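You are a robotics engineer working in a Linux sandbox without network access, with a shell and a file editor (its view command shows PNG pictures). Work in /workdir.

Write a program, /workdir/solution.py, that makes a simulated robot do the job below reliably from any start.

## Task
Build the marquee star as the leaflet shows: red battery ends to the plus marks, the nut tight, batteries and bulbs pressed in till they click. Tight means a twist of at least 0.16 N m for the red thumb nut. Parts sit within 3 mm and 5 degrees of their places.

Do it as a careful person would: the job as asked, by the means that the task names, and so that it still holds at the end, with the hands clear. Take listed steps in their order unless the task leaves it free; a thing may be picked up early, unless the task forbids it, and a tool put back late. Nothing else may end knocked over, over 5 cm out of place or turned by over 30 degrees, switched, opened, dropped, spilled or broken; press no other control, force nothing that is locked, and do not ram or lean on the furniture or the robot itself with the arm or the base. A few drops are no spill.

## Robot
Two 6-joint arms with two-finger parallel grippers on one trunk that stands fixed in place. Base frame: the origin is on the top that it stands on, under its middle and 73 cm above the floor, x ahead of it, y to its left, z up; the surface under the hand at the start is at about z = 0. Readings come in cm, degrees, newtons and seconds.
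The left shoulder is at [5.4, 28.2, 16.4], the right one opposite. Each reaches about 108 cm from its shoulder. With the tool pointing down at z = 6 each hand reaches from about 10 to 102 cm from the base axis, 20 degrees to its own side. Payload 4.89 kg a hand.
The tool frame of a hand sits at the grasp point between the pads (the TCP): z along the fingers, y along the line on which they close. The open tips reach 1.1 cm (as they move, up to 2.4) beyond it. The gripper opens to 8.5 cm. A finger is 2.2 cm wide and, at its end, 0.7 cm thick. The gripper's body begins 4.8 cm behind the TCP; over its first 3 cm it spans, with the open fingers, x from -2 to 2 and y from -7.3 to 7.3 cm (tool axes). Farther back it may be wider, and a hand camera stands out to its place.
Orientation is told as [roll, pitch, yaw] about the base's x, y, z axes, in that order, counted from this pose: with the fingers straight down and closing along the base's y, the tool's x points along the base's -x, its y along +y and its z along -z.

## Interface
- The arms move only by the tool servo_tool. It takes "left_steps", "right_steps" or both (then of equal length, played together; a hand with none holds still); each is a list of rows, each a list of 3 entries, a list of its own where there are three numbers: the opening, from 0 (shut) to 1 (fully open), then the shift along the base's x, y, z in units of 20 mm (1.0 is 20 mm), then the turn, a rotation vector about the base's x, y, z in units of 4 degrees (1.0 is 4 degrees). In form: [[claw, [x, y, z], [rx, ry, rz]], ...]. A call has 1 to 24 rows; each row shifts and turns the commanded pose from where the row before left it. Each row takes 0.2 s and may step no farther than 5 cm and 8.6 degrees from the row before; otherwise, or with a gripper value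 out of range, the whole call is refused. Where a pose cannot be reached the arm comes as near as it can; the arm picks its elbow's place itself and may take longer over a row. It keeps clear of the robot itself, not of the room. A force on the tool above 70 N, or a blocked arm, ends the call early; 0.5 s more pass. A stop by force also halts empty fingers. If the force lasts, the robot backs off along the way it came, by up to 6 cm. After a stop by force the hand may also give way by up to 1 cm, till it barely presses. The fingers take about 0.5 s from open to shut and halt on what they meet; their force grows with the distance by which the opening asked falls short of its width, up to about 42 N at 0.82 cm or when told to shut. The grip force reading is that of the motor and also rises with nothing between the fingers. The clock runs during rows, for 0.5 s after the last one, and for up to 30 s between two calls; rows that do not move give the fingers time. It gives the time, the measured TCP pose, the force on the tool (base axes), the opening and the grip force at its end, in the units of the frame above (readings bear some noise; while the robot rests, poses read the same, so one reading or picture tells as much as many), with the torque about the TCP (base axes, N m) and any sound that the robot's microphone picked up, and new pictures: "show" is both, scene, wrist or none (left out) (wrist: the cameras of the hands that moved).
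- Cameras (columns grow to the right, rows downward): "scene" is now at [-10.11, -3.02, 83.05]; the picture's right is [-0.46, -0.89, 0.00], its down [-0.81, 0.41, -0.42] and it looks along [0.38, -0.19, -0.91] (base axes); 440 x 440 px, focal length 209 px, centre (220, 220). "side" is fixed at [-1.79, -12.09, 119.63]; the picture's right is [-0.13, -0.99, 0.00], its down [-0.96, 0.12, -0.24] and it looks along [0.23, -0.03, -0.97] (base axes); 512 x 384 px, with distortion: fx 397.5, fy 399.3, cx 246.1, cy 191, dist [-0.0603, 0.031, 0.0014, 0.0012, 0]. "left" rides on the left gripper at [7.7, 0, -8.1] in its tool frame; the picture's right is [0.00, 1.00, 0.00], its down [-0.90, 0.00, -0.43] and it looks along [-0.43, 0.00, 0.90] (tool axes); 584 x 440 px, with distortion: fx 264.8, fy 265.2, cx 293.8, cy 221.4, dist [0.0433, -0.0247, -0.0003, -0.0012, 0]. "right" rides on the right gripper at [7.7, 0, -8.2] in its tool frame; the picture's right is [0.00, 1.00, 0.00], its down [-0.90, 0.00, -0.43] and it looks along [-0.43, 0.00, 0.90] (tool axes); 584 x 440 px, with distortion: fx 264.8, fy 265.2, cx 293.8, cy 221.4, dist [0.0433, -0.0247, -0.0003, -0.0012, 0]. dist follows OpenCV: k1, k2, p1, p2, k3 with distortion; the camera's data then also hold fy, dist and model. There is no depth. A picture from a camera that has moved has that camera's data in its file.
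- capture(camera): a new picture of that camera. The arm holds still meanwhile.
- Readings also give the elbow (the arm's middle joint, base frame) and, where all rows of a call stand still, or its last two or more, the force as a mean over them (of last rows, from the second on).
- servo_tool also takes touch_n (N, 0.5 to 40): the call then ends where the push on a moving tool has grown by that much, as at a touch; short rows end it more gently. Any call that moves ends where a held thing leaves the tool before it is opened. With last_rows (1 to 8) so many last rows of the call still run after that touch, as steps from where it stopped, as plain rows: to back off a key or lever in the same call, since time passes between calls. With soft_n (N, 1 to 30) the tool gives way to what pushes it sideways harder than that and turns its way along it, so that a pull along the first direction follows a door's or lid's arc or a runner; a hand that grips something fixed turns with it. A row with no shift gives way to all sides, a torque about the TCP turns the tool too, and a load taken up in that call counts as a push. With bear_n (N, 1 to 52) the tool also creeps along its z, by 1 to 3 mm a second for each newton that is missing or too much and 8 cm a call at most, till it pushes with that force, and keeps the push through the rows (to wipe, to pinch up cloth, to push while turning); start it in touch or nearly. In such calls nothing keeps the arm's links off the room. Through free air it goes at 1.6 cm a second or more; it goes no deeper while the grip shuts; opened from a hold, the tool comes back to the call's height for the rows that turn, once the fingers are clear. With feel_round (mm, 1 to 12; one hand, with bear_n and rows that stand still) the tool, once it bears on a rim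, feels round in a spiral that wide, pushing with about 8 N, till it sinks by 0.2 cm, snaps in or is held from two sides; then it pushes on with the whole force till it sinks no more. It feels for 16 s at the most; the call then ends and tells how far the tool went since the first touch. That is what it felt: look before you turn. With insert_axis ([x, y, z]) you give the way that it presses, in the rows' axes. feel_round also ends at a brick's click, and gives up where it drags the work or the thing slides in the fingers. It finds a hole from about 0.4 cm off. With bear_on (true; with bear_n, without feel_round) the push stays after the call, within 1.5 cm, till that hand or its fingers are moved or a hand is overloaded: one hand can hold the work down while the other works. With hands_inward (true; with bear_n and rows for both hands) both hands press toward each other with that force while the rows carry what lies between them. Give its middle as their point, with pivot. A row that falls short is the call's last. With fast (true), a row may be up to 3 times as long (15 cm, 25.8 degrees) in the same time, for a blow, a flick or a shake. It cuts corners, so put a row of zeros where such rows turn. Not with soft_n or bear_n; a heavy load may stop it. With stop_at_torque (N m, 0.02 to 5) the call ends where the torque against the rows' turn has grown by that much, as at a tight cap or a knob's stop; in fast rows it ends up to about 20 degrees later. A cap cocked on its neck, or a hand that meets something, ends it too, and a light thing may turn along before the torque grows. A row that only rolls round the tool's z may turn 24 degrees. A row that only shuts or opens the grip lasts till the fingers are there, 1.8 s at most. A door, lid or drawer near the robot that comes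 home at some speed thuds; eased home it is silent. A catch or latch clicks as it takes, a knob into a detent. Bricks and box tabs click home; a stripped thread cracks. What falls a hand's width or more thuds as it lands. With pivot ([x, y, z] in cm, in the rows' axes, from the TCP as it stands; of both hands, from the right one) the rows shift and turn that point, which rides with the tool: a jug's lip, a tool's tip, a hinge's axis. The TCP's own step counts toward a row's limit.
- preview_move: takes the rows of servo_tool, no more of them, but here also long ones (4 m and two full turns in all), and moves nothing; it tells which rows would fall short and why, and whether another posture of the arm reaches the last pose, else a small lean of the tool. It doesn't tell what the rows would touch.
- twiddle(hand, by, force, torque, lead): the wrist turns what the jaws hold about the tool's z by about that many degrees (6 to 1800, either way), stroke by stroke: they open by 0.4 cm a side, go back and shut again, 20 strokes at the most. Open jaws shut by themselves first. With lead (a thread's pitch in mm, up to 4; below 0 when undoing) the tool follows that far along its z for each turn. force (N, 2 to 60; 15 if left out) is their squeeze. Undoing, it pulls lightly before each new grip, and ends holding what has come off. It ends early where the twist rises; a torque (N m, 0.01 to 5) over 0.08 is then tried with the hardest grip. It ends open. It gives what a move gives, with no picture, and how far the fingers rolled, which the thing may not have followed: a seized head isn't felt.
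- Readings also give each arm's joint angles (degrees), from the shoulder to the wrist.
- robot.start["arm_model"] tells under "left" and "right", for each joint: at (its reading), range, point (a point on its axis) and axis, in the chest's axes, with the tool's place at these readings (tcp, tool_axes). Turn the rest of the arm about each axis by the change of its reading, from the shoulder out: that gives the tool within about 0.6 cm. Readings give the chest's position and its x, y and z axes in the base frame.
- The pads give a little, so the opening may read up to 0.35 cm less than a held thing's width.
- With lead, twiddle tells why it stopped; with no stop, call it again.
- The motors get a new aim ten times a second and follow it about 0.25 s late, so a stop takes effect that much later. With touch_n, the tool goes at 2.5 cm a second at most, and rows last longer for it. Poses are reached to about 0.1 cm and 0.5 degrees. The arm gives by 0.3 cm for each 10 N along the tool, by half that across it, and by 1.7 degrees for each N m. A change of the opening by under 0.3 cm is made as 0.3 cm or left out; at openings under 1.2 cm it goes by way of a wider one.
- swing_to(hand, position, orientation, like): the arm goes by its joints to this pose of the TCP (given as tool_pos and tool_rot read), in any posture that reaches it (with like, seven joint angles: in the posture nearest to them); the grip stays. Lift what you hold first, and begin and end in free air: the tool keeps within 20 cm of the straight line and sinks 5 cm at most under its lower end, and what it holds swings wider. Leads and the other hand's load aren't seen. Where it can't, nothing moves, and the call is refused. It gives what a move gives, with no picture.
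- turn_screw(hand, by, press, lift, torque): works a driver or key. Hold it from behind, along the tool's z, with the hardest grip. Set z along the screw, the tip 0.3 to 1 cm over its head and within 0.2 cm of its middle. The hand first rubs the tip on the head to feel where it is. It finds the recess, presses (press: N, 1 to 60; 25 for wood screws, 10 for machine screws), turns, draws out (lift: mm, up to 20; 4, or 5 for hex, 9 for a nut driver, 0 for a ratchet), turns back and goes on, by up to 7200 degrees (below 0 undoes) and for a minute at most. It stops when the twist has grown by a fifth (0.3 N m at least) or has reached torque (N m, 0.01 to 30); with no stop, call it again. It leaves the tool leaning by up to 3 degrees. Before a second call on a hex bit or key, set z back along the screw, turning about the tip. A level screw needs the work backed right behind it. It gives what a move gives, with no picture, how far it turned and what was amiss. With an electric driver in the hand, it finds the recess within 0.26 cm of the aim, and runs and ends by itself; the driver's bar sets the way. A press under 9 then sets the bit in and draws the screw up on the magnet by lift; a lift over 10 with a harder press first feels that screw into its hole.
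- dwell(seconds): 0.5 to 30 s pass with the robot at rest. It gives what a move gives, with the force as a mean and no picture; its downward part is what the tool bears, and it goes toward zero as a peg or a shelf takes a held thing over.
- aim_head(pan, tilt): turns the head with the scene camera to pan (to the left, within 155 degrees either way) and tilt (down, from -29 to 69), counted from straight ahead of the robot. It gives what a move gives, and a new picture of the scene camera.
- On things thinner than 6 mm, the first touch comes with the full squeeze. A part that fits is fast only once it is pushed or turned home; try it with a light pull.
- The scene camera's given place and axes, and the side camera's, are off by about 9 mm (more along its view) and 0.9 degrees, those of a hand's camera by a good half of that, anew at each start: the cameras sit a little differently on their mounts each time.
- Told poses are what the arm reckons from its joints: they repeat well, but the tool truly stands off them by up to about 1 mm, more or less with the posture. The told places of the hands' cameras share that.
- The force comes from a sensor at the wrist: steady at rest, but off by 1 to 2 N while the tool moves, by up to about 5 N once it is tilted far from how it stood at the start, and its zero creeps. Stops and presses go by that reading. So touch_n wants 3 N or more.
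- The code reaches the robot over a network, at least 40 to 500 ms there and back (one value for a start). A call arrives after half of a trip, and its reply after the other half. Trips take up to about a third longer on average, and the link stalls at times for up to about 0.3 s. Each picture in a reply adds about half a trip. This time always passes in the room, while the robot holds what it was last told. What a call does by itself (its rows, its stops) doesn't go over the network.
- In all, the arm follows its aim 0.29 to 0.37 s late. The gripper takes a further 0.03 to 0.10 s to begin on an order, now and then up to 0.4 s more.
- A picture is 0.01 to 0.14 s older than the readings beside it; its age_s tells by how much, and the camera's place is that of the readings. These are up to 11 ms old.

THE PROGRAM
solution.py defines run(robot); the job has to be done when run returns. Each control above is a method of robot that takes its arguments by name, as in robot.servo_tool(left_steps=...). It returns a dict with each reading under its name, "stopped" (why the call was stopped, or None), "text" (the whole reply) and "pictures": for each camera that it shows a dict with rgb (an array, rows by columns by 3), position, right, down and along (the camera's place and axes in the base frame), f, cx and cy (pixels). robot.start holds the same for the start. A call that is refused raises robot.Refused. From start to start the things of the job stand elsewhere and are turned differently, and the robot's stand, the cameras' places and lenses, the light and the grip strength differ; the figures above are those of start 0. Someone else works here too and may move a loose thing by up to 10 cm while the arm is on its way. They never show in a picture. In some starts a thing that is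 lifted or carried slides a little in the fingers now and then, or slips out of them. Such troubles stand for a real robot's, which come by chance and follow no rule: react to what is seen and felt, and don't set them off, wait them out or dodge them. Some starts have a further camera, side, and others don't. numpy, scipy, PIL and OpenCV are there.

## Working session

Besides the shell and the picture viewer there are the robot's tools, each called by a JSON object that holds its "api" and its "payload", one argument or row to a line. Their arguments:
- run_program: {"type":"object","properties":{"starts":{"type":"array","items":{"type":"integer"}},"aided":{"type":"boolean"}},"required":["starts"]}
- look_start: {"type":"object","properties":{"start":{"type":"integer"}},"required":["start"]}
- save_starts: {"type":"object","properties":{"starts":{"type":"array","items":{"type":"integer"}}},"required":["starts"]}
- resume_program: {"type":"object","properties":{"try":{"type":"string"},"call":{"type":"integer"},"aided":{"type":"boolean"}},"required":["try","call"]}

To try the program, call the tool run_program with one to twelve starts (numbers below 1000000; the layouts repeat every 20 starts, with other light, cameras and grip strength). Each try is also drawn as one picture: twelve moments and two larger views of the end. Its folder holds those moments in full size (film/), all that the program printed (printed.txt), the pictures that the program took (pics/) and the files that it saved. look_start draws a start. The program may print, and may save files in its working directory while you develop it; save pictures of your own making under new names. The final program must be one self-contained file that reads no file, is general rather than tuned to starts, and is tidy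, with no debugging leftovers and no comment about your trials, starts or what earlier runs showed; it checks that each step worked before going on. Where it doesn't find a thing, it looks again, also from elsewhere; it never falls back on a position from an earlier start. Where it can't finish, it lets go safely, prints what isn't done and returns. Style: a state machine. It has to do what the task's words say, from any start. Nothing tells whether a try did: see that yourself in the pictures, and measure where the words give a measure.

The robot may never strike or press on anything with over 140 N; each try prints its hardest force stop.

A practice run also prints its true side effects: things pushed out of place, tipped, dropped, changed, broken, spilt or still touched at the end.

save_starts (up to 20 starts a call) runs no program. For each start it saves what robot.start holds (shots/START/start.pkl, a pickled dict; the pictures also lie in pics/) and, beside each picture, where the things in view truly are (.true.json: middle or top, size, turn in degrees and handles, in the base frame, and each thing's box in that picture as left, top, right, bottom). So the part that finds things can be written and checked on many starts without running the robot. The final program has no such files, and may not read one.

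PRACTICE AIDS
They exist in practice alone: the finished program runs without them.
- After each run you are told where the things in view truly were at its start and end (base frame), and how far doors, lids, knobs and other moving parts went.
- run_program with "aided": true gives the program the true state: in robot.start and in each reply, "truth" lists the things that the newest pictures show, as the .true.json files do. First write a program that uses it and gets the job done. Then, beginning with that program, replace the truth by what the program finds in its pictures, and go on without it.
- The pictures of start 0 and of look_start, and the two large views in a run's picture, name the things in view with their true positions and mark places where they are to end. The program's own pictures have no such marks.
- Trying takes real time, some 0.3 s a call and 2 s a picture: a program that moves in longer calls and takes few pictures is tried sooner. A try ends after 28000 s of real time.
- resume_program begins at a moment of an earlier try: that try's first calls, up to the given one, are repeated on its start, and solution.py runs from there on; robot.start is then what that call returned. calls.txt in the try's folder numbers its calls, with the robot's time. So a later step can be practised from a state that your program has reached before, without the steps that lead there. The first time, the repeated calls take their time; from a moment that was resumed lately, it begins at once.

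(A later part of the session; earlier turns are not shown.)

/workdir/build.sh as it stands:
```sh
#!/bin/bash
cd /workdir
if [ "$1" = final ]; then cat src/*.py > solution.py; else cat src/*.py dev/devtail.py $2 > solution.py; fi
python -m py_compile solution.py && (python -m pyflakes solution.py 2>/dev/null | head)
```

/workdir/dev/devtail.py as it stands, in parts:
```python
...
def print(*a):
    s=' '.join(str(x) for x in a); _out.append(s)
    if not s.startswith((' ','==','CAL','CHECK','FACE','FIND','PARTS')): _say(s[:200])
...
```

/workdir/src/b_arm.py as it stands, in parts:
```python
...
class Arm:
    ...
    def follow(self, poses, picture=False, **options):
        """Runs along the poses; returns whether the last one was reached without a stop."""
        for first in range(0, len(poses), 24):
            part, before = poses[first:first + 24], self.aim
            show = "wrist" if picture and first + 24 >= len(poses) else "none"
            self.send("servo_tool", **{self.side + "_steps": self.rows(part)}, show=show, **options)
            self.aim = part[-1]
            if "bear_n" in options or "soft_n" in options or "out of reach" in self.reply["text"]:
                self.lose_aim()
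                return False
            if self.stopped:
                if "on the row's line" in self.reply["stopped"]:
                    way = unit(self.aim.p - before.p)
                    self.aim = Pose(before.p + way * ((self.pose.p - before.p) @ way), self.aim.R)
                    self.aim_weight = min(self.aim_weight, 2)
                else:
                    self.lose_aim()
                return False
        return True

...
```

View /tmp/m.png

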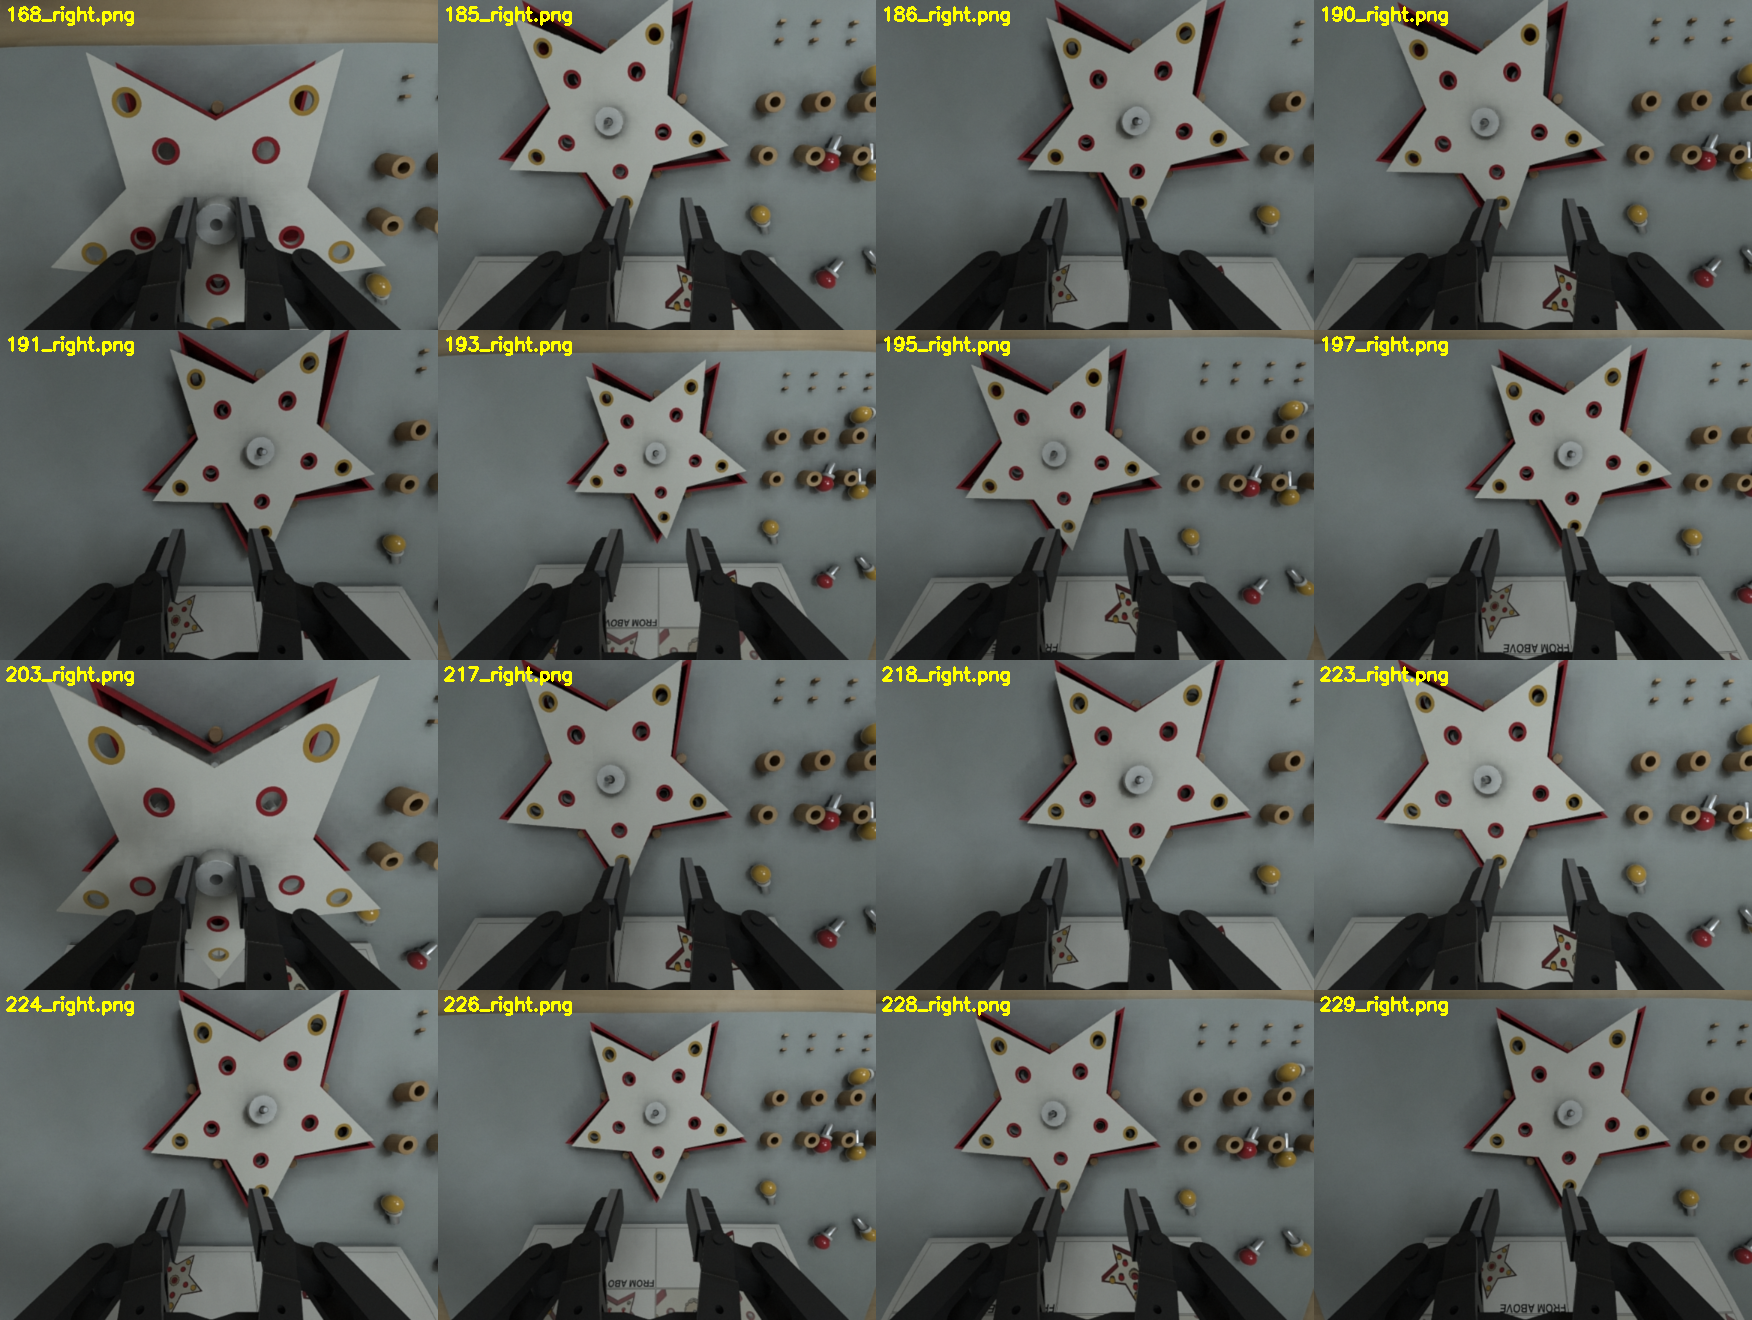

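```bash
cd /workdir && sed -n 80,140p dev/devtail.py; ./build.sh; md5sum solution.py
```

```text
    _dump(self); print(f'== next [{ROB[0].n}]')
    if STOP_AFTER and self.step and self.step.name==STOP_AFTER: return State.END
    return _ns(self)
Job.next_step=next_step
def _restore(job):
    d=RESUME; job.steps=job.steps[len(job.steps)-d['left']:]; job.active=d['active']
    for s,(m,g,aim,w,o) in d['arms'].items(): a=job.arms[s]; a.mount,a.gains,a.aim,a.aim_weight,a.opening=m,g,Pose(*aim),w,o
    t,st,lo,fi,fo=d['benches']['left']
    b=Bench(Frame(*t)); b.star=Frame(*st); b.loose=[Part(*p) for p in lo]; b.fitted=[Part(*p) for p in fi]; b.face_on=fo; job.bench=b
    for s in d['benches']: job.workers[s]=Worker(job.arms[s],b)
    job.start=lambda: State.NEXT_STEP
def run(robot):
    robot=Logged(robot); t0=time.time()
    if RESUME: robot.start=dict(robot.start,arm_model=RESUME['model']); robot.n=RESUME['n']
    job=Job(robot)
    if RESUME: _restore(job)
    try: job.run()
    except Exception: _say(traceback.format_exc()[-600:])
    open('log.txt','w').write('\n'.join(_out)+'\n')
    pickle.dump(STATES,open('states.pkl','wb')); pickle.dump(LOG,open('log.pkl','wb'))
    if 'left' in job.workers:
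        T=job.workers['left'].bench.tray
        pickle.dump({s:(a.mount,a.gains) for s,a in job.arms.items()}|{'tray':(T.origin,T.yaw)},open('cal.pkl','wb'))
    print('real',round(time.time()-t0),'sim',robot.t,'calls',robot.n,'left',[s.name for s in job.steps][:1],len(job.steps))
c4e4175e299739a2764700dd4324237b  solution.py
```

{"api": "run_program", "payload": {
  "starts": [110,101],
  "aided": true
}}

```text
start 110: the program ran to its end; ended at 1279 s after 527 calls; force stops 0; side effects: none; picture: runs/024_start110/film.png
truly, at the start (base frame, cm): battery keeper middle [25.2, 15.5, 1.9], turned -90.0 degrees; star face middle [25.2, -56.9, 1.8], turned -176.0 degrees; glitter rosette middle [36.4, 24.9, 0.5], turned -112.0 degrees; teal battery middle [21.7, -5.0, 1.6], turned 6.0 degrees; teal battery middle [29.0, -5.7, 1.6], turned 154.0 degrees; red thumb nut middle [30.0, 22.4, 0.7], turned -160.0 degrees; red bulb middle [36.0, 15.1, 1.8], turned -150.0 degrees; red bulb middle [44.5, 23.0, 0.9], turned 68.0 degrees; red bulb middle [54.0, 7.0, 1.8], turned 81.0 degrees; red bulb middle [24.5, 26.0, 0.9], turned 77.0 degrees; red bulb middle [37.3, 4.3, 1.8], turned 162.0 degrees; gold bulb middle [28.1, 7.9, 1.8], turned 152.0 degrees; gold bulb middle [46.1, -3.4, 1.8], turned 16.0 degrees; gold bulb middle [38.2, 8.6, 1.8], turned -103.0 degrees; gold bulb middle [32.5, 13.6, 1.8], turned -37.0 degrees; gold bulb middle [52.6, 13.5, 1.8], turned -58.0 degrees
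truly, at the end (base frame, cm): battery keeper middle [33.1, -22.0, 3.0], turned -90.0 degrees; star face middle [33.5, -23.2, 4.2], turned -163.0 degrees; glitter rosette middle [33.1, -22.0, 5.5], turned -167.0 degrees; teal battery middle [35.2, -22.0, 2.1], turned -91.0 degrees; teal battery middle [31.0, -22.0, 2.1], turned -92.0 degrees; red thumb nut middle [33.1, -22.0, 6.6], turned 117.0 degrees; red bulb middle [34.9, -16.7, 4.0], turned 107.0 degrees; red bulb middle [28.6, -25.2, 4.0], turned 31.0 degrees; red bulb middle [38.7, -22.0, 4.0], turned 88.0 degrees; red bulb middle [34.8, -27.3, 4.0], turned 75.0 degrees; red bulb middle [28.6, -18.6, 4.0], turned 90.0 degrees; gold bulb middle [25.6, -16.4, 4.0], turned 102.0 degrees; gold bulb middle [25.5, -27.4, 4.0], turned 61.0 degrees; gold bulb middle [42.5, -22.1, 4.0], turned 86.0 degrees; gold bulb middle [36.1, -13.1, 4.0], turned 74.0 degrees; gold bulb middle [35.9, -31.0, 4.0], turned 137.0 degrees
The star is built.
real 1948 sim 1279.2 calls 527 left [] 0

start 101: the program ran to its end; ended at 1456 s after 657 calls; force stops 0; side effects: none; picture: runs/024_start101/film.png
truly, at the start (base frame, cm): battery keeper middle [25.2, 15.5, 1.9], turned -90.0 degrees; star face middle [30.8, -59.7, 1.8], turned -117.0 degrees; glitter rosette middle [44.3, -3.0, 1.4], turned 54.0 degrees; teal battery middle [22.1, 28.9, 0.7], turned -139.0 degrees; teal battery middle [48.5, 28.6, 0.7], turned -9.0 degrees; red thumb nut middle [53.4, 13.9, 1.6], turned -112.0 degrees; red bulb middle [17.0, 7.2, 0.9], turned -158.0 degrees; red bulb middle [31.5, 28.2, 0.9], turned 155.0 degrees; red bulb middle [50.9, 2.9, 1.8], turned 138.0 degrees; red bulb middle [49.4, 17.6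, 1.8], turned 55.0 degrees; red bulb middle [19.2, -2.7, 1.6], turned -150.0 degrees; gold bulb middle [29.6, -2.6, 1.8], turned 157.0 degrees; gold bulb middle [39.9, 23.0, 0.9], turned 118.0 degrees; gold bulb middle [31.7, 22.7, 0.9], turned 103.0 degrees; gold bulb middle [24.9, 2.9, 1.8], turned 75.0 degrees; gold bulb middle [23.4, 20.4, 1.6], turned 69.0 degrees
truly, at the end (base frame, cm): battery keeper middle [33.3, -22.1, 3.0], turned -92.0 degrees; star face middle [34.6, -22.1, 4.2], turned -91.0 degrees; glitter rosette middle [33.4, -22.1, 5.5], turned 34.0 degrees; teal battery middle [35.4, -22.1, 2.1], turned -91.0 degrees; teal battery middle [31.2, -22.1, 2.1], turned -91.0 degrees; red thumb nut middle [33.3, -22.1, 6.6], turned -171.0 degrees; red bulb middle [28.8, -25.3, 4.0], turned -150.0 degrees; red bulb middle [28.8, -18.7, 4.0], turned 91.0 degrees; red bulb middle [35.1, -16.8, 4.0], turned 74.0 degrees; red bulb middle [35.0, -27.4, 4.0], turned 106.0 degrees; red bulb middle [38.9, -22.2, 4.0], turned -15.0 degrees; gold bulb middle [25.8, -16.5, 4.0], turned 88.0 degrees; gold bulb middle [36.1, -31.1, 4.0], turned 105.0 degrees; gold bulb middle [36.4, -13.2, 4.0], turned 72.0 degrees; gold bulb middle [25.7, -27.5, 4.0], turned -119.0 degrees; gold bulb middle [42.7, -22.2, 4.0], turned 74.0 degrees
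first battery: the fingers did not close on the battery as expected
first battery: the fingers met something above the battery
first battery: the fingers met something above the battery
first battery: the left arm was stopped as it rose: the held thing left the tool
gold bulb 3: the fingers met something above the gold bulb
gold bulb 4: the fingers met something above the gold bulb
gold bulb 5: the fingers met something above the gold bulb
The star is built.
real 2075 sim 1456.2 calls 657 left [] 0
```

```bash
cd /workdir; L=runs/024_start101/log.txt; awk '/== first battery:locate/{f=1} /== first battery:fit/{exit} f' $L | cut -c1-230 | grep -v "no:" | head -70; echo ......; awk '/== gold bulb 3:locate/{f=1} /== gold bulb 4:fit/{exit} f' $L | cut -c1-230 | grep -v "no:" | head -70
```

```text
== first battery:locate [30 54.6]
  part [48.61 28.53  0.7 ] [ 0.99 -0.16  0.  ] 0.63 true [48.5, 28.6, 0.7] err [ 0.11 -0.07 -0.  ] tilt 0 yaw -9.0 z [0.0, 1.4]
== first battery:take [33 67.4]
    [37 74.5] {'touch_n': 4.0} [50.78, 28.23, 2.66] F [-0.5, 0.2, 0.1] w 2.79 
    [38 75.5] servo_t [50.78, 28.23, 2.65] F [-0.6, -0.1, 0.0] w 0.0 
first battery: the fingers did not close on the battery as expected
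== first battery:recover [38 75.5]
    [39 76.7] servo_t [50.78, 28.23, 2.66] F [-0.7, -0.2, 0.1] w 0.82 
== first battery:locate [40 79.4]
== first battery:search [40 79.4]
PARTS ['bat', 'bat', 'gol', 'gol', 'gol', 'gol', 'gol', 'kee', 'nut', 'red', 'red', 'red', 'red', 'red', 'ros']
== first battery:locate [46 86.8]
  part [51.55 23.31  0.74] [ 0.63 -0.78  0.01] 0.62 true [51.5, 23.4, 0.7] err [ 0.05 -0.09  0.04] tilt 101 yaw -50.0 z [-0.1, 1.5]
== first battery:take [49 94.3]
    [53 102.0] {'touch_n': 4.0} [52.96, 21.76, 3.33] F [-0.9, 0.5, -0.7] w 2.69 stopped in row 13 (left hand): touch
first battery: the fingers met something above the battery
== first battery:recover [53 102.0]
    [54 103.1] servo_t [52.92, 21.74, 3.42] F [-0.9, 1.7, 2.0] w 3.47 
== first battery:locate [55 105.8]
  part [51.56 23.31  0.74] [ 0.64 -0.77  0.02] 0.61 true [51.5, 23.4, 0.7] err [ 0.06 -0.09  0.04] tilt 101 yaw -50.0 z [-0.1, 1.5]
== first battery:take [58 109.7]
    [63 122.3] {'touch_n': 4.0} [52.94, 21.72, 3.47] F [-1.1, 0.1, 0.7] w 2.79 stopped in row 12 (left hand): touch
first battery: the fingers met something above the battery
== first battery:recover [63 122.3]
    [64 123.5] servo_t [52.93, 21.72, 3.46] F [-1.2, -0.1, -0.7] w 3.6 
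== first battery:locate [65 126.2]
  part [51.53 23.31  0.73] [ 0.63 -0.77  0.01] 0.63 true [51.5, 23.4, 0.7] err [ 0.03 -0.09  0.03] tilt 101 yaw -50.0 z [-0.1, 1.5]
== first battery:take [69 135.0]
    [73 143.3] {'touch_n': 4.0} [50.14, 24.96, 2.64] F [0.3, -0.9, -0.1] w 2.75 
    [74 144.4] servo_t [50.13, 24.97, 2.68] F [0.0, -0.2, -0.2] w 1.36 
== first battery:lift [74 144.4]
    [75 146.1] servo_t [50.07, 24.97, 7.5] F [0.5, -0.4, -0.4] w 0.0 stopped in row 6 (left hand): the held thing left the tool; the commanded pose is now the measured one
first battery: the left arm was stopped as it rose: the held thing left the tool
== first battery:recover [75 146.1]
    [76 147.2] servo_t [50.07, 24.97, 7.48] F [0.2, -0.5, -0.6] w 0.82 
== first battery:locate [77 149.1]
== first battery:search [77 149.1]
PARTS ['bat', 'bat', 'gol', 'gol', 'gol', 'gol', 'gol', 'nut', 'red', 'red', 'red', 'red', 'red', 'ros']
== first battery:locate [83 157.2]
  part [50.67 23.82  0.74] [ 0.61 -0.79  0.01] 0.62 true [50.6, 23.9, 0.7] err [ 0.07 -0.08  0.04] tilt 80 yaw -52.0 z [-0.1, 1.5]
== first battery:take [86 165.7]
    [90 173.5] {'touch_n': 4.0} [52.02, 22.13, 2.71] F [-0.4, 0.3, -0.8] w 2.69 
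    [91 174.6] servo_t [52.01, 22.13, 2.72] F [-0.7, 0.4, -0.6] w 1.36 
== first battery:lift [91 174.6]
......
== gold bulb 3:locate [511 1161.8]
  part [32.86 22.12  1.13] [ 0.88 -0.42  0.21] 0.63 true [31.7, 22.7, 0.9] err [ 0.1  -0.08 -0.02] tilt 78 yaw 103.0 z [-0.9, 2.8]
== gold bulb 3:take [514 1168.0]
    [518 1175.8] {'touch_n': 4.0} [33.9, 21.73, 3.13] F [-2.4, 1.4, -3.0] w 3.26 stopped in row 13 (left hand): touch
gold bulb 3: the fingers met something above the gold bulb
== gold bulb 3:recover [518 1175.8]
    [519 1177.2] servo_t [33.86, 21.71, 3.23] F [-2.0, 2.0, 1.1] w 4.08 
== gold bulb 3:locate [520 1179.8]
  part [30.74 -2.13  2.06] [0.84 0.51 0.21] 0.58 true [29.6, -2.6, 1.8] err [ 0.14 -0.14  0.02] tilt 78 yaw 158.0 z [0.0, 3.7]
== gold bulb 3:take [523 1184.7]
    [527 1195.3] {'touch_n': 4.0} [28.03, -3.76, 3.39] F [-0.9, -0.8, 0.5] w 2.01 
    [528 1196.4] servo_t [28.03, -3.76, 3.4] F [-0.7, -0.7, 0.5] w 0.95 
== gold bulb 3:lift [528 1196.4]
== gold bulb 3:lay_aside [529 1198.5]
    [532 1208.5] {'touch_n': 3.0} [42.81, 13.46, 3.85] F [-0.7, -0.5, 0.0] w 0.95 
    [533 1209.5] {'touch_n': 3.0} [42.82, 13.45, 3.47] F [-1.1, -0.9, -0.2] w 0.95 
    [534 1210.7] servo_t [42.82, 13.45, 3.46] F [-1.2, -0.9, -0.1] w 1.73 
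== gold bulb 3:locate [535 1212.6]
  part [45.98 13.9   2.  ] [0.96 0.18 0.21] 0.47 true [44.7, 13.8, 1.8] err [ 0.13 -0.11 -0.05] tilt 78 yaw 137.0 z [0.0, 3.7]
== gold bulb 3:take [538 1216.7]
    [542 1225.3] {'touch_n': 4.0} [47.0, 14.14, 3.42] F [-2.3, -0.1, -2.2] w 3.71 
    [543 1226.4] servo_t [47.0, 14.14, 3.42] F [-2.3, -0.1, -2.4] w 2.21 
== gold bulb 3:lift [543 1226.4]
== gold bulb 3:fit [544 1228.5]
  inhand [546] [-0.4  -0.01  1.81] [-0.5  -0.02 -0.86] moved [-0.   -0.01 -0.01] 1.1 s 0.43 lean,yaw 30.0 -75.0 true [25.8, -16.5, 7.3] err [ 0.09 -0.24  0.06] tilt 1 yaw 89.0 z [4.9, 9.7]
  TRACK [ 0.18 -0.26  0.  ] 0.21
    [548 1238.3] {'touch_n': 4.0} [25.52, -15.67, 8.04] F [-0.5, -0.7, -0.8] w 2.21 stopped in row 11 (left hand): touch
    [549 1240.2] {'touch_n': 9.0} [25.52, -15.62, 6.75] F [-0.1, -1.0, 2.2] w 2.21 
    [550 1241.3] servo_t [25.53, -15.61, 6.65] F [-0.1, -1.3, 0.1] w 2.99 
== gold bulb 3:secure [551 1243.4]
    [554 1249.0] {'touch_n': 4.0} [25.83, -16.89, 8.96] F [-1.2, -0.5, 1.3] w 0.0 stopped in row 11 (left hand): touch
CHECK top gold bulb 3 0.23535772233613805
    [555 1250.5] {'bear_n': 13} [25.81, -16.94, 8.92] F [-1.1, 0.6, 12.0] w 0.0 
    [556 1252.0] {'bear_n': 22} [25.84, -16.89, 8.79] F [-4.4, 4.8, 21.7] w 0.0 heard: snap
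== gold bulb 3:check [557 1253.9]
  goal [ 25.84 -16.87   5.21] true [25.7, -16.6, 4.0] err [ 0.14 -0.27  0.01] tilt 0 yaw 89.0 z [1.6, 6.4]
== next [557]
== gold bulb 4:locate [557 1253.9]
  part [32.87 22.14  1.13] [ 0.89 -0.41  0.21] 0.64 true [31.7, 22.7, 0.9] err [ 0.1  -0.07 -0.03] tilt 78 yaw 103.0 z [-0.9, 2.8]
== gold bulb 4:take [560 1259.6]
    [564 1267.5] {'touch_n': 4.0} [33.87, 21.76, 3.11] F [-2.2, 1.2, -3.1] w 3.26 stopped in row 13 (left hand): touch
gold bulb 4: the fingers met something above the gold bulb
== gold bulb 4:recover [564 1267.5]
    [565 1268.7] servo_t [33.89, 21.67, 3.23] F [-2.8, 0.7, 1.1] w 4.08 
== gold bulb 4:locate [566 1271.4]
  part [22.81 21.36  1.12] [-0.43  0.83 -0.36] 0.67 true [23.3, 20.4, 1.6] err [ 0.03 -0.04 -0.06] tilt 112 yaw 81.0 z [-0.6, 3.8]
== gold bulb 4:take [569 1276.2]
    [573 1285.2] {'touch_n': 4.0} [22.73, 21.75, 2.89] F [-0.8, -0.1, -0.3] w 3.26 
    [574 1286.3] servo_t [22.72, 21.75, 2.9] F [-1.2, -0.3, 0.3] w 2.31 
== gold bulb 4:lift [574 1286.3]
== gold bulb 4:lay_aside [575 1288.5]
    [578 1299.6] {'touch_n': 3.0} [45.42, 13.74, 4.27] F [-0.7, -1.2, 1.0] w 2.31 
    [579 1300.7] {'touch_n': 3.0} [45.42, 13.71, 3.73] F [-0.3, -1.6, 1.2] w 2.31 
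    [580 1301.8] servo_t [45.43, 13.72, 3.73] F [-0.1, -1.8, 0.8] w 3.13 
== gold bulb 4:locate [581 1303.7]
  part [46.06 13.85  1.96] [0.97 0.15 0.21] 0.47 true [44.8, 13.8, 1.8] err [ 0.1  -0.13 -0.09] tilt 78 yaw -118.0 z [0.0, 3.7]
== gold bulb 4:take [585 1313.4]
    [589 1321.5] {'touch_n': 4.0} [47.22, 13.82, 3.34] F [-2.0, -0.1, -2.6] w 3.71 
    [590 1322.6] servo_t [47.26, 13.83, 3.44] F [-2.0, 0.3, -2.7] w 2.24 
== gold bulb 4:lift [590 1322.6]
```

```bash
cd /workdir && L=runs/024_start110/log.txt; grep -E "^CAL" $L; awk '/== keeper:locate/{f=1} /== rosette:locate/{exit} f' $L | cut -c1-250 | grep -v "no:"; paste <(grep -v preview runs/023_start110/calls.txt | sed -n 50,100p) <(grep -v preview runs/024_start110/calls.txt | sed -n 50,100p) | sed 's/servo_tool//g'
```

```text
CAL left [-0.07  0.23 -1.33 -0.16  0.1  -0.39] Frame(origin=array([ 33.33, -21.99,  -0.03]), yaw=np.float64(0.07315735019960812))
CAL right [ 0.39 -0.32 -0.63  0.34 -0.32  0.1 ] Frame(origin=array([ 33.34, -21.63,   0.02]), yaw=np.float64(-0.03236087127289742))
== keeper:locate [74 157.6]
  part [25.32 15.5   1.8 ] [-1.  0. -0.] 0.68 true [25.2, 15.5, 1.9] err [ 0.12  0.   -0.1 ] tilt 0 yaw -90.0 z [1.7, 2.2]
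== keeper:take [77 163.4]
    [81 170.8] {'touch_n': 4.0} [25.35, 15.52, 3.8] F [0.2, 0.4, 1.4] w 3.28 
    [82 172.0] servo_t [25.35, 15.49, 3.81] F [0.0, -1.5, 2.4] w 1.79 
== keeper:pull_off [82 172.0]
    [86 184.5] {'touch_n': 4.0} [25.31, -9.01, 3.33] F [0.3, -0.2, 0.2] w 0.0 stopped in row 18 (right hand): touch
    [87 186.1] {'bear_n': 35} [25.31, -9.01, 3.33] F [-7.0, -6.8, 35.6] w 0.0 
== keeper:lift [92 198.8]
== keeper:fit [93 201.0]
  inhand [95] [0.22 0.04 1.73] [1. 0. 0.] moved [ 0.22  0.04 -0.29] 0.0 s 0.6 lean,yaw 0.0 0.0 true [33.3, -21.9, 8.8] err [-0.    0.    0.18] tilt 0 yaw -90.0 z [8.6, 9.1]
  TRACK [0.17 0.05 0.  ] 0.06
    [97 212.6] {'touch_n': 4.0} [33.8, -21.94, 5.44] F [0.5, 0.6, 1.2] w 1.79 stopped in row 22 (left hand): touch
    [98 217.8] {'bear_n': 8, 'feel_round': 4} [33.53, -21.82, 4.86] F [0.7, -0.2, 2.4] w 1.79 the left tool went since the first touch: [-0.24, 0.12, -0.55] | stopped in row 1 (left hand): it sank and bears again, or is held from two sides; the comma
    [99 218.7] {'touch_n': 9.0} [33.54, -21.8, 4.94] F [0.1, 0.1, 1.1] w 1.79 
    [100 219.8] servo_t [33.54, -21.8, 4.95] F [0.0, 0.2, 1.2] w 2.24 
== keeper:secure [101 222.0]
  TRACK [0.09 0.15 0.  ] -0.19
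CHECK askew 0.8542256325538489
== keeper:check [104 225.9]
  goal [ 33.42 -21.84   3.  ] true [33.3, -21.8, 3.0] err [ 0.12 -0.04 -0.  ] tilt 0 yaw -90.0 z [2.8, 3.2]
== next [104]
CAL right [ 0.39 -0.32 -0.63  0.34 -0.32  0.1 ] Frame(origin=array([ 33.34, -21.63,   0.02]), yaw=np.float64(-0.03236087127289742))
== star face:locate [118 261.6]
FACE (array([ 25.23, -55.55,   1.29]), array([  0.24,   0.39, -13.94]))
FACE (array([ 25.21, -55.57,   1.31]), array([ -0.04,   0.11, -13.93]))
== star face:take [123 270.0]
    [132 278.1] {'touch_n': 4.0} [25.17, -55.54, 4.03] F [0.6, -0.2, -0.3] w 4.4 
    [133 279.3] servo_t [25.17, -55.55, 4.03] F [0.2, -0.1, -0.1] w 2.63 
== star face:lift [133 279.3]
== star face:fit [134 281.8]
FACE (array([ 33.35, -21.54,   8.87]), array([-0.02,  0.13,  0.31]))
    [137 292.8] {'touch_n': 4.0} [33.39, -21.81, 7.13] F [0.6, 0.0, -0.7] w 2.63 stopped in row 20 (right hand): touch
    [138 305.1] {'bear_n': 8, 'feel_round': 4} [33.38, -22.1, 6.37] F [0.2, 0.2, 1.6] w 2.6 the right tool went since the first touch: [0.02, -0.29, -0.48] | stopped in row 1 (right hand): it sank and bears again, or is held from two sides; the comma
    [139 306.0] {'touch_n': 9.0} [33.38, -22.11, 6.37] F [0.4, -0.1, -0.1] w 2.6 
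    [140 307.2] servo_t [33.38, -22.11, 6.36] F [0.4, -0.4, -0.1] w 3.39 
== star face:secure [141 309.4]
== star face:check [141 309.4]
FACE (array([ 33.4 , -21.93,   3.78]), array([ 0.37, -0.07,  1.61]))
  goal [ 33.4  -21.93   3.67] true [33.7, -23.3, 4.2] err [-0.3   1.37 -0.53] tilt 0 yaw -161.0 z [3.4, 5.1]
== next [144]
  TRACK [ 0.16 -0.15  0.  ] 1.45
73 156.1 s 	73 155.6 s 
74 158.1 s 	74 157.6 s 
76 162.3 s 	76 161.8 s 
77 163.9 s 	77 163.4 s 
79 166.7 s 	79 166.3 s 
80 167.9 s 	80 167.5 s 
81 171.2 s 	81 170.8 s 
82 172.4 s 	82 172.0 s 
83 176.5 s 	83 176.2 s 
85 180.6 s 	85 180.3 s 
86 184.8 s 	86 184.5 s 
87 186.4 s 	87 186.1 s 
88 188.9 s 	88 188.4 s 
89 191.2 s 	89 190.6 s 
91 194.6 s 	91 194.0 s 
92 199.4 s 	92 198.8 s 
93 201.6 s 	93 201.0 s 
95 206.7 s 	95 206.1 s 
96 208.0 s 	96 207.4 s 
97 213.4 s 	97 212.6 s 
98 220.9 s 	98 217.8 s 
99 222.0 s 	99 218.7 s 
100 228.7 s 	100 219.8 s 
101 229.6 s 	101 222.0 s 
102 230.8 s 	103 224.3 s 
103 232.9 s 	104 225.9 s 
105 235.2 s 	106 231.1 s 
106 236.8 s 	107 235.6 s 
108 241.7 s 	108 239.8 s 
109 246.3 s 	110 242.6 s 
110 250.5 s 	112 246.8 s 
112 253.3 s 	114 251.9 s 
114 257.4 s 	116 256.2 s 
116 262.5 s 	118 261.6 s 
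118 266.7 s 	120 265.7 s 
120 272.0 s 	122 268.4 s 
122 275.9 s 	123 270.0 s 
124 278.6 s 	131 273.4 s 
125 280.2 s 	132 278.1 s 
133 283.5 s 	133 279.3 s 
134 288.2 s 	134 281.8 s 
135 290.1 s 	135 286.8 s 
136 292.6 s 	136 288.1 s 
137 297.6 s 	137 292.8 s 
138 298.9 s 	138 305.1 s 
139 303.8 s 	139 306.0 s 
140 311.0 s 	140 307.2 s 
141 312.3 s 	141 309.4 s 
142 323.7 s 	143 311.8 s 
143 324.9 s 	144 313.4 s 
144 342.3 s 	146 316.5 s 
```

```bash
cd /workdir && cat > solution.py <<'E'
def run(robot):
    s = robot.start
    keep = ('right_tool', 'right_wrist', 'right_moment', 'right_grip_w')
    print(' | '.join(l for l in s['text'].split('\n') if l.startswith(keep) or not l.startswith(('left', 'right', 'chest', 'head'))))
    r = robot.capture(camera='right')
    for t in r.get('truth', []):
        if t['name'] in ('star face', 'battery keeper') or 'tray' in t['name']:
            print(t['name'], t['centre'], t['yaw'], t.get('tilt'), t.get('foot_top_z'))
E
```

```text
(no output)
```

{"api": "resume_program", "payload": {
  "try": "runs/023_start110",
  "call": 139,
  "aided": true
}}

```text
start 110: the program ran to its end; ended at 304 s after 1 calls; force stops 0; side effects: mq face is still touched; picture: runs/025_start110/film.png
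truly, at the start (base frame, cm): battery keeper middle [25.2, 15.5, 1.9], turned -90.0 degrees; star face middle [25.2, -56.9, 1.8], turned -176.0 degrees; glitter rosette middle [36.4, 24.9, 0.5], turned -112.0 degrees; teal battery middle [21.7, -5.0, 1.6], turned 6.0 degrees; teal battery middle [29.0, -5.7, 1.6], turned 154.0 degrees; red thumb nut middle [30.0, 22.4, 0.7], turned -160.0 degrees; red bulb middle [36.0, 15.1, 1.8], turned -150.0 degrees; red bulb middle [44.5, 23.0, 0.9], turned 68.0 degrees; red bulb middle [54.0, 7.0, 1.8], turned 81.0 degrees; red bulb middle [24.5, 26.0, 0.9], turned 77.0 degrees; red bulb middle [37.3, 4.3, 1.8], turned 162.0 degrees; gold bulb middle [28.1, 7.9, 1.8], turned 152.0 degrees; gold bulb middle [46.1, -3.4, 1.8], turned 16.0 degrees; gold bulb middle [38.2, 8.6, 1.8], turned -103.0 degrees; gold bulb middle [32.5, 13.6, 1.8], turned -37.0 degrees; gold bulb middle [52.6, 13.5, 1.8], turned -58.0 degrees
truly, at the end (base frame, cm): battery keeper middle [33.1, -22.2, 3.0], turned -91.0 degrees; star face middle [33.5, -23.4, 4.9], turned -160.0 degrees; glitter rosette middle [36.4, 24.9, 0.5], turned -112.0 degrees; teal battery middle [35.3, -22.1, 2.1], turned -90.0 degrees; teal battery middle [31.0, -22.1, 2.1], turned -90.0 degrees; red thumb nut middle [30.0, 22.4, 0.7], turned -160.0 degrees; red bulb middle [36.0, 15.1, 1.8], turned -150.0 degrees; red bulb middle [44.5, 23.0, 0.9], turned 68.0 degrees; red bulb middle [54.0, 7.0, 1.8], turned 81.0 degrees; red bulb middle [24.5, 26.0, 0.9], turned 77.0 degrees; red bulb middle [37.3, 4.3, 1.8], turned 161.0 degrees; gold bulb middle [28.1, 7.9, 1.8], turned 152.0 degrees; gold bulb middle [46.1, -3.4, 1.8], turned 16.0 degrees; gold bulb middle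 [38.2, 8.6, 1.8], turned -103.0 degrees; gold bulb middle [32.5, 13.6, 1.8], turned -42.0 degrees; gold bulb middle [52.6, 13.5, 1.8], turned -58.0 degrees
t: 303.8 | right_tool_pos: [32.92, -22.12, 7.1] | right_tool_rot: [-0.3, 13.2, -0.3] | right_wrist_force: [0.3, 0.0, 0.3] | right_moment: [0.08, 0.08, -0.01] | right_grip_width: 2.6 | stopped in row 21 (right hand): the force on the tool changed by as much as was asked; the commanded pose now lies on the row's line, as far along as the tool got
battery keeper [33.1, -22.2, 3.0] -91.0 0 [2.8, 3.3]
star face [33.5, -23.4, 4.9] -160.0 0 [4.0, 5.7]
```

{"api": "resume_program", "payload": {
  "try": "runs/023_start110",
  "call": 140,
  "aided": true
}}

```text
start 110: the program ran to its end; ended at 311 s after 1 calls; force stops 0; side effects: mq face is still touched; picture: runs/026_start110/film.png
truly, at the start (base frame, cm): battery keeper middle [25.2, 15.5, 1.9], turned -90.0 degrees; star face middle [25.2, -56.9, 1.8], turned -176.0 degrees; glitter rosette middle [36.4, 24.9, 0.5], turned -112.0 degrees; teal battery middle [21.7, -5.0, 1.6], turned 6.0 degrees; teal battery middle [29.0, -5.7, 1.6], turned 154.0 degrees; red thumb nut middle [30.0, 22.4, 0.7], turned -160.0 degrees; red bulb middle [36.0, 15.1, 1.8], turned -150.0 degrees; red bulb middle [44.5, 23.0, 0.9], turned 68.0 degrees; red bulb middle [54.0, 7.0, 1.8], turned 81.0 degrees; red bulb middle [24.5, 26.0, 0.9], turned 77.0 degrees; red bulb middle [37.3, 4.3, 1.8], turned 162.0 degrees; gold bulb middle [28.1, 7.9, 1.8], turned 152.0 degrees; gold bulb middle [46.1, -3.4, 1.8], turned 16.0 degrees; gold bulb middle [38.2, 8.6, 1.8], turned -103.0 degrees; gold bulb middle [32.5, 13.6, 1.8], turned -37.0 degrees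; gold bulb middle [52.6, 13.5, 1.8], turned -58.0 degrees
truly, at the end (base frame, cm): star face middle [33.7, -23.4, 4.9], turned -159.0 degrees; glitter rosette middle [36.4, 24.9, 0.5], turned -112.0 degrees; red thumb nut middle [30.0, 22.4, 0.7], turned -160.0 degrees; red bulb middle [36.0, 15.1, 1.8], turned -150.0 degrees; red bulb middle [44.5, 23.0, 0.9], turned 68.0 degrees; red bulb middle [54.0, 7.0, 1.8], turned 81.0 degrees; red bulb middle [24.5, 26.0, 0.9], turned 77.0 degrees; red bulb middle [37.3, 4.3, 1.8], turned 161.0 degrees; gold bulb middle [28.1, 7.9, 1.8], turned 152.0 degrees; gold bulb middle [46.1, -3.4, 1.8], turned 16.0 degrees; gold bulb middle [38.2, 8.6, 1.8], turned -103.0 degrees; gold bulb middle [32.5, 13.6, 1.8], turned -44.0 degrees; gold bulb middle [52.6, 13.5, 1.8], turned -58.0 degrees; star shell middle [34.6, -22.1, 4.0], turned -90.0 degrees; marquee star project board middle [47.7, -22.0, 1.6], turned -90.0 degrees; marquee star leaflet middle [61.6, -22.0, 14.2], turned -90.0 degrees
t: 311.0 | right_tool_pos: [33.14, -22.2, 6.99] | right_tool_rot: [-0.1, 13.2, -0.9] | right_wrist_force: [0.3, 0.8, 2.4] | right_moment: [0.36, 0.08, -0.03] | right_grip_width: 2.6 | the right tool went since the first touch: [0.23, -0.08, -0.11] | stopped in row 1 (right hand): it sank and bears again, or is held from two sides; the commanded pose is now the measured one
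star face [33.7, -23.4, 4.9] -159.0 0 [4.0, 5.7]
```

{"api": "resume_program", "payload": {
  "try": "runs/023_start110",
  "call": 142,
  "aided": true
}}

```text
start 110: the program ran to its end; ended at 324 s after 1 calls; force stops 0; side effects: mq face is still touched; picture: runs/027_start110/film.png
truly, at the start (base frame, cm): battery keeper middle [25.2, 15.5, 1.9], turned -90.0 degrees; star face middle [25.2, -56.9, 1.8], turned -176.0 degrees; glitter rosette middle [36.4, 24.9, 0.5], turned -112.0 degrees; teal battery middle [21.7, -5.0, 1.6], turned 6.0 degrees; teal battery middle [29.0, -5.7, 1.6], turned 154.0 degrees; red thumb nut middle [30.0, 22.4, 0.7], turned -160.0 degrees; red bulb middle [36.0, 15.1, 1.8], turned -150.0 degrees; red bulb middle [44.5, 23.0, 0.9], turned 68.0 degrees; red bulb middle [54.0, 7.0, 1.8], turned 81.0 degrees; red bulb middle [24.5, 26.0, 0.9], turned 77.0 degrees; red bulb middle [37.3, 4.3, 1.8], turned 162.0 degrees; gold bulb middle [28.1, 7.9, 1.8], turned 152.0 degrees; gold bulb middle [46.1, -3.4, 1.8], turned 16.0 degrees; gold bulb middle [38.2, 8.6, 1.8], turned -103.0 degrees; gold bulb middle [32.5, 13.6, 1.8], turned -37.0 degrees; gold bulb middle [52.6, 13.5, 1.8], turned -58.0 degrees
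truly, at the end (base frame, cm): star face middle [33.6, -22.9, 4.9], turned -160.0 degrees; glitter rosette middle [36.4, 24.9, 0.5], turned -112.0 degrees; red thumb nut middle [30.0, 22.4, 0.7], turned -160.0 degrees; red bulb middle [36.0, 15.1, 1.8], turned -150.0 degrees; red bulb middle [44.5, 23.0, 0.9], turned 68.0 degrees; red bulb middle [54.0, 7.0, 1.8], turned 81.0 degrees; red bulb middle [24.5, 26.0, 0.9], turned 77.0 degrees; red bulb middle [37.3, 4.3, 1.8], turned 161.0 degrees; gold bulb middle [28.1, 7.9, 1.8], turned 152.0 degrees; gold bulb middle [46.1, -3.4, 1.8], turned 16.0 degrees; gold bulb middle [38.2, 8.6, 1.8], turned -103.0 degrees; gold bulb middle [32.5, 13.6, 1.8], turned -46.0 degrees; gold bulb middle [52.6, 13.5, 1.8], turned -58.0 degrees; star shell middle [34.5, -21.8, 4.0], turned -90.0 degrees; marquee star project board middle [47.7, -22.0, 1.6], turned -90.0 degrees; marquee star leaflet middle [61.6, -22.0, 14.2], turned -90.0 degrees
t: 323.7 | right_tool_pos: [33.03, -21.63, 6.88] | right_tool_rot: [-0.3, 12.9, -2.5] | right_wrist_force: [0.4, -0.4, 0.6] | right_moment: [0.0, 0.04, 0.0] | right_grip_width: 2.6 | the right tool went since the first touch: [-0.11, 0.56, -0.11] | stopped in row 1 (right hand): it sank and bears again, or is held from two sides; the commanded pose is now the measured one
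star face [33.6, -22.9, 4.9] -160.0 0 [4.0, 5.7]
```

{"api": "resume_program", "payload": {
  "try": "runs/023_start110",
  "call": 144,
  "aided": true
}}

```text
start 110: the program ran to its end; ended at 343 s after 1 calls; force stops 0; side effects: mq face is still touched; picture: runs/028_start110/film.png
truly, at the start (base frame, cm): battery keeper middle [25.2, 15.5, 1.9], turned -90.0 degrees; star face middle [25.2, -56.9, 1.8], turned -176.0 degrees; glitter rosette middle [36.4, 24.9, 0.5], turned -112.0 degrees; teal battery middle [21.7, -5.0, 1.6], turned 6.0 degrees; teal battery middle [29.0, -5.7, 1.6], turned 154.0 degrees; red thumb nut middle [30.0, 22.4, 0.7], turned -160.0 degrees; red bulb middle [36.0, 15.1, 1.8], turned -150.0 degrees; red bulb middle [44.5, 23.0, 0.9], turned 68.0 degrees; red bulb middle [54.0, 7.0, 1.8], turned 81.0 degrees; red bulb middle [24.5, 26.0, 0.9], turned 77.0 degrees; red bulb middle [37.3, 4.3, 1.8], turned 162.0 degrees; gold bulb middle [28.1, 7.9, 1.8], turned 152.0 degrees; gold bulb middle [46.1, -3.4, 1.8], turned 16.0 degrees; gold bulb middle [38.2, 8.6, 1.8], turned -103.0 degrees; gold bulb middle [32.5, 13.6, 1.8], turned -37.0 degrees; gold bulb middle [52.6, 13.5, 1.8], turned -58.0 degrees
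truly, at the end (base frame, cm): star face middle [33.0, -23.2, 4.9], turned -160.0 degrees; glitter rosette middle [36.4, 24.9, 0.5], turned -112.0 degrees; red thumb nut middle [30.0, 22.4, 0.7], turned -160.0 degrees; red bulb middle [35.8, 15.1, 1.8], turned -152.0 degrees; red bulb middle [44.5, 23.0, 0.9], turned 68.0 degrees; red bulb middle [53.8, 7.0, 1.8], turned 78.0 degrees; red bulb middle [24.5, 26.0, 0.9], turned 77.0 degrees; red bulb middle [36.8, 3.7, 1.8], turned -130.0 degrees; gold bulb middle [27.9, 8.0, 1.8], turned 144.0 degrees; gold bulb middle [45.9, -3.4, 1.8], turned 11.0 degrees; gold bulb middle [37.9, 8.7, 1.8], turned -104.0 degrees; gold bulb middle [32.2, 13.6, 1.8], turned -50.0 degrees; gold bulb middle [52.3, 13.4, 1.8], turned -58.0 degrees; star shell middle [34.1, -22.0, 4.0], turned -90.0 degrees; marquee star project board middle [47.4, -22.0, 1.6], turned -90.0 degrees; marquee star leaflet middle [61.3, -22.0, 14.2], turned -90.0 degrees
t: 342.3 | right_tool_pos: [32.44, -21.98, 6.87] | right_tool_rot: [0.3, 11.5, -2.0] | right_wrist_force: [14.4, -0.1, 2.3] | right_moment: [-0.08, -0.06, 0.12] | right_grip_width: 2.6 | the right tool went since the first touch: [-0.56, -0.35, -0.01]
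star face [33.0, -23.2, 4.9] -160.0 0 [4.0, 5.7]
```

```bash
cd /workdir; for f in runs/02[0-2]_*/log.txt runs/024_*/log.txt; do echo "$f" | cut -c6-18 | tr '\n' ' '; awk '/== star face:fit/{f=1} /== rosette/{exit} f' $f | grep -E "^FACE|touch_n|feel_round" | sed -E 's/array//g; s/ +/ /g; s/stopped in row.*//; s/F \[[^]]*\] w [0-9.]+//; s/the right tool went since the first touch://; s/\[[0-9]+ [0-9.]+\] //; s/\{.touch_n.: ([0-9]).0\}/T\1/; s/\{.bear_n.: 8, .feel_round.: ([0-9])\}/ROUND\1/' | tr '\n' ';' | cut -c1-330; echo; done
```

```text
020_start33/l FACE 9 [-0.05 0.15 -0.03 0.19 0.09 -0.09] 0.053441829310997946; T4 [33.18, -21.91, 6.64]  ; ROUND4 [33.43, -22.17, 6.15]   [0.23, -0.28, -0.47] | ; T9 [33.4, -22.18, 6.24]  ;FACE 18 [ 0.28 -0.32 0.04 0.35 0.1 -0.51] 0.15924322778018052;

022_start58/l FACE (([ 33.37, -27.24, 8.91]), ([-0.23, -0.25, -4.39]));FACE (([ 33.23, -27.04, 8.87]), ([-0.21, -0.21, -0.13])); T4 [33.08, -26.91, 6.63]  ; ROUND4 [32.84, -27.08, 6.02]   [-0.21, -0.14, -0.3]; T9 [32.84, -27.08, 6.04]  ;FACE (([ 32.99, -27.18, 3.73]), ([ 0.25, -0.06, -0.77]));

022_start59/l FACE (([ 33.08, -31.67, 8.88]), ([-0.02, -0.01, 0.31])); T4 [33.06, -31.89, 6.87]  ; ROUND4 [33.11, -31.87, 6.15]   [0.05, 0.02, -0.6] | ; T9 [33.12, -31.87, 6.15]  ;FACE (([ 33.17, -31.78, 3.81]), ([ 0.18, 0.17, -0.55]));

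022_start60/l FACE (([ 28.26, -27.02, 8.86]), ([-0.19, 0.24, 0.08])); T4 [28.29, -26.82, 6.86]  ; ROUND4 [28.25, -26.94, 6.21]   [-0.06, -0.07, -0.59] | ; T9 [28.24, -26.93, 6.21]  ;FACE (([ 28.25, -26.95, 3.73]), ([ 0.2 , -0.17, 1. ]));

022_start62/l FACE (([ 33.26, -32.21, 8.91]), ([0.38, 0.39, 0.42])); T4 [33.41, -31.84, 6.27]  ;FACE (([ 33.37, -31.99, 3.75]), ([ 0.25, -0.02, 0.45]));

022_start63/l FACE (([ 33.26, -31.93, 8.92]), ([ 0.22, -0.28, -0.01])); T4 [33.15, -32.01, 6.31]  ;FACE (([ 33.18, -31.98, 3.72]), ([ 0.22, 0.06, -0.04]));

022_start65/l FACE (([ 33.15, -12.49, 8.82]), ([-0.26, 0.4 , -0.34])); T4 [33.28, -12.28, 6.9]  ; ROUND4 [33.22, -12.23, 6.19]   [-0.06, 0.06, -0.64] | ; T9 [33.23, -12.22, 6.19]  ;FACE (([ 33.17, -12.34, 3.76]), ([ 0.11, -0.03, -0.57]));

022_start67/l FACE (([ 33.31, -21.97, 8.83]), ([ 0.24, -0.01, 0.17])); T4 [33.12, -21.88, 6.29]  ;FACE (([ 33.23, -21.92, 3.75]), ([ 0.26, -0.02, 0.01]));

022_start68/l FACE (([ 27.85, -31.91, 8.99]), ([-0.13, 0.22, 0.12])); T4 [27.86, -32.2, 6.16]  ;FACE (([ 27.89, -32.09, 3.72]), ([-0.05, -0.14, 0.24]));

022_start69/l FACE (([ 33.01, -21.89, 8.86]), ([0.04, 0.17, 0.07])); T4 [33.11, -21.75, 6.28]  ;FACE (([ 33.09, -21.81, 3.77]), ([ 0.2 , -0.05, -0.04]));

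022_start73/l FACE (([ 33.15, -22.29, 8.95]), ([0.19, 0.11, 0.44])); T4 [32.88, -22.07, 6.85]  ; ROUND4 [32.99, -21.94, 6.2]   [0.09, 0.13, -0.52] | ; T9 [32.99, -21.95, 6.13]  ;FACE (([ 33.11, -22.09, 3.72]), ([-0.05, 0.09, 0.28]));

022_start75/l FACE (([ 32.91, -21.98, 8.89]), ([0.35, 0.03, 0.26])); T4 [33.0, -21.87, 6.45]  ;FACE (([ 33.02, -21.89, 3.77]), ([0.2 , 0.01, 0.27]));

022_start79/l FACE (([ 32.9 , -32.24, 8.91]), ([ 0.15, -0.01, -0.48])); T4 [32.93, -32.05, 6.25]  ;FACE (([ 32.94, -32.14, 3.72]), ([ 0.17, 0.01, -0.63]));

024_start101/ FACE (([ 33.11, -21.66, 8.89]), ([ 0.05, -0.16, 3.07]));FACE (([ 33.24, -21.72, 8.87]), ([-0.06, -0.14, 0.2 ])); T4 [33.15, -21.84, 8.83]  ; ROUND4 [33.06, -22.18, 6.56]   [-0.14, -0.36, -0.22] | ; T9 [33.07, -22.18, 6.56]  ; ROUND7 [33.43, -21.88, 6.01]   [0.39, 0.3, -0.53] | ; T9 [33.45, -21.89, 6.1]  ;FACE (([ 33.4 , -21.85, 

024_start110/ FACE (([ 33.35, -21.54, 8.87]), ([-0.02, 0.13, 0.31])); T4 [33.39, -21.81, 7.13]  ; ROUND4 [33.38, -22.1, 6.37]   [0.02, -0.29, -0.48] | ; T9 [33.38, -22.11, 6.37]  ;FACE (([ 33.4 , -21.93, 3.78]), ([ 0.37, -0.07, 1.61]));
```

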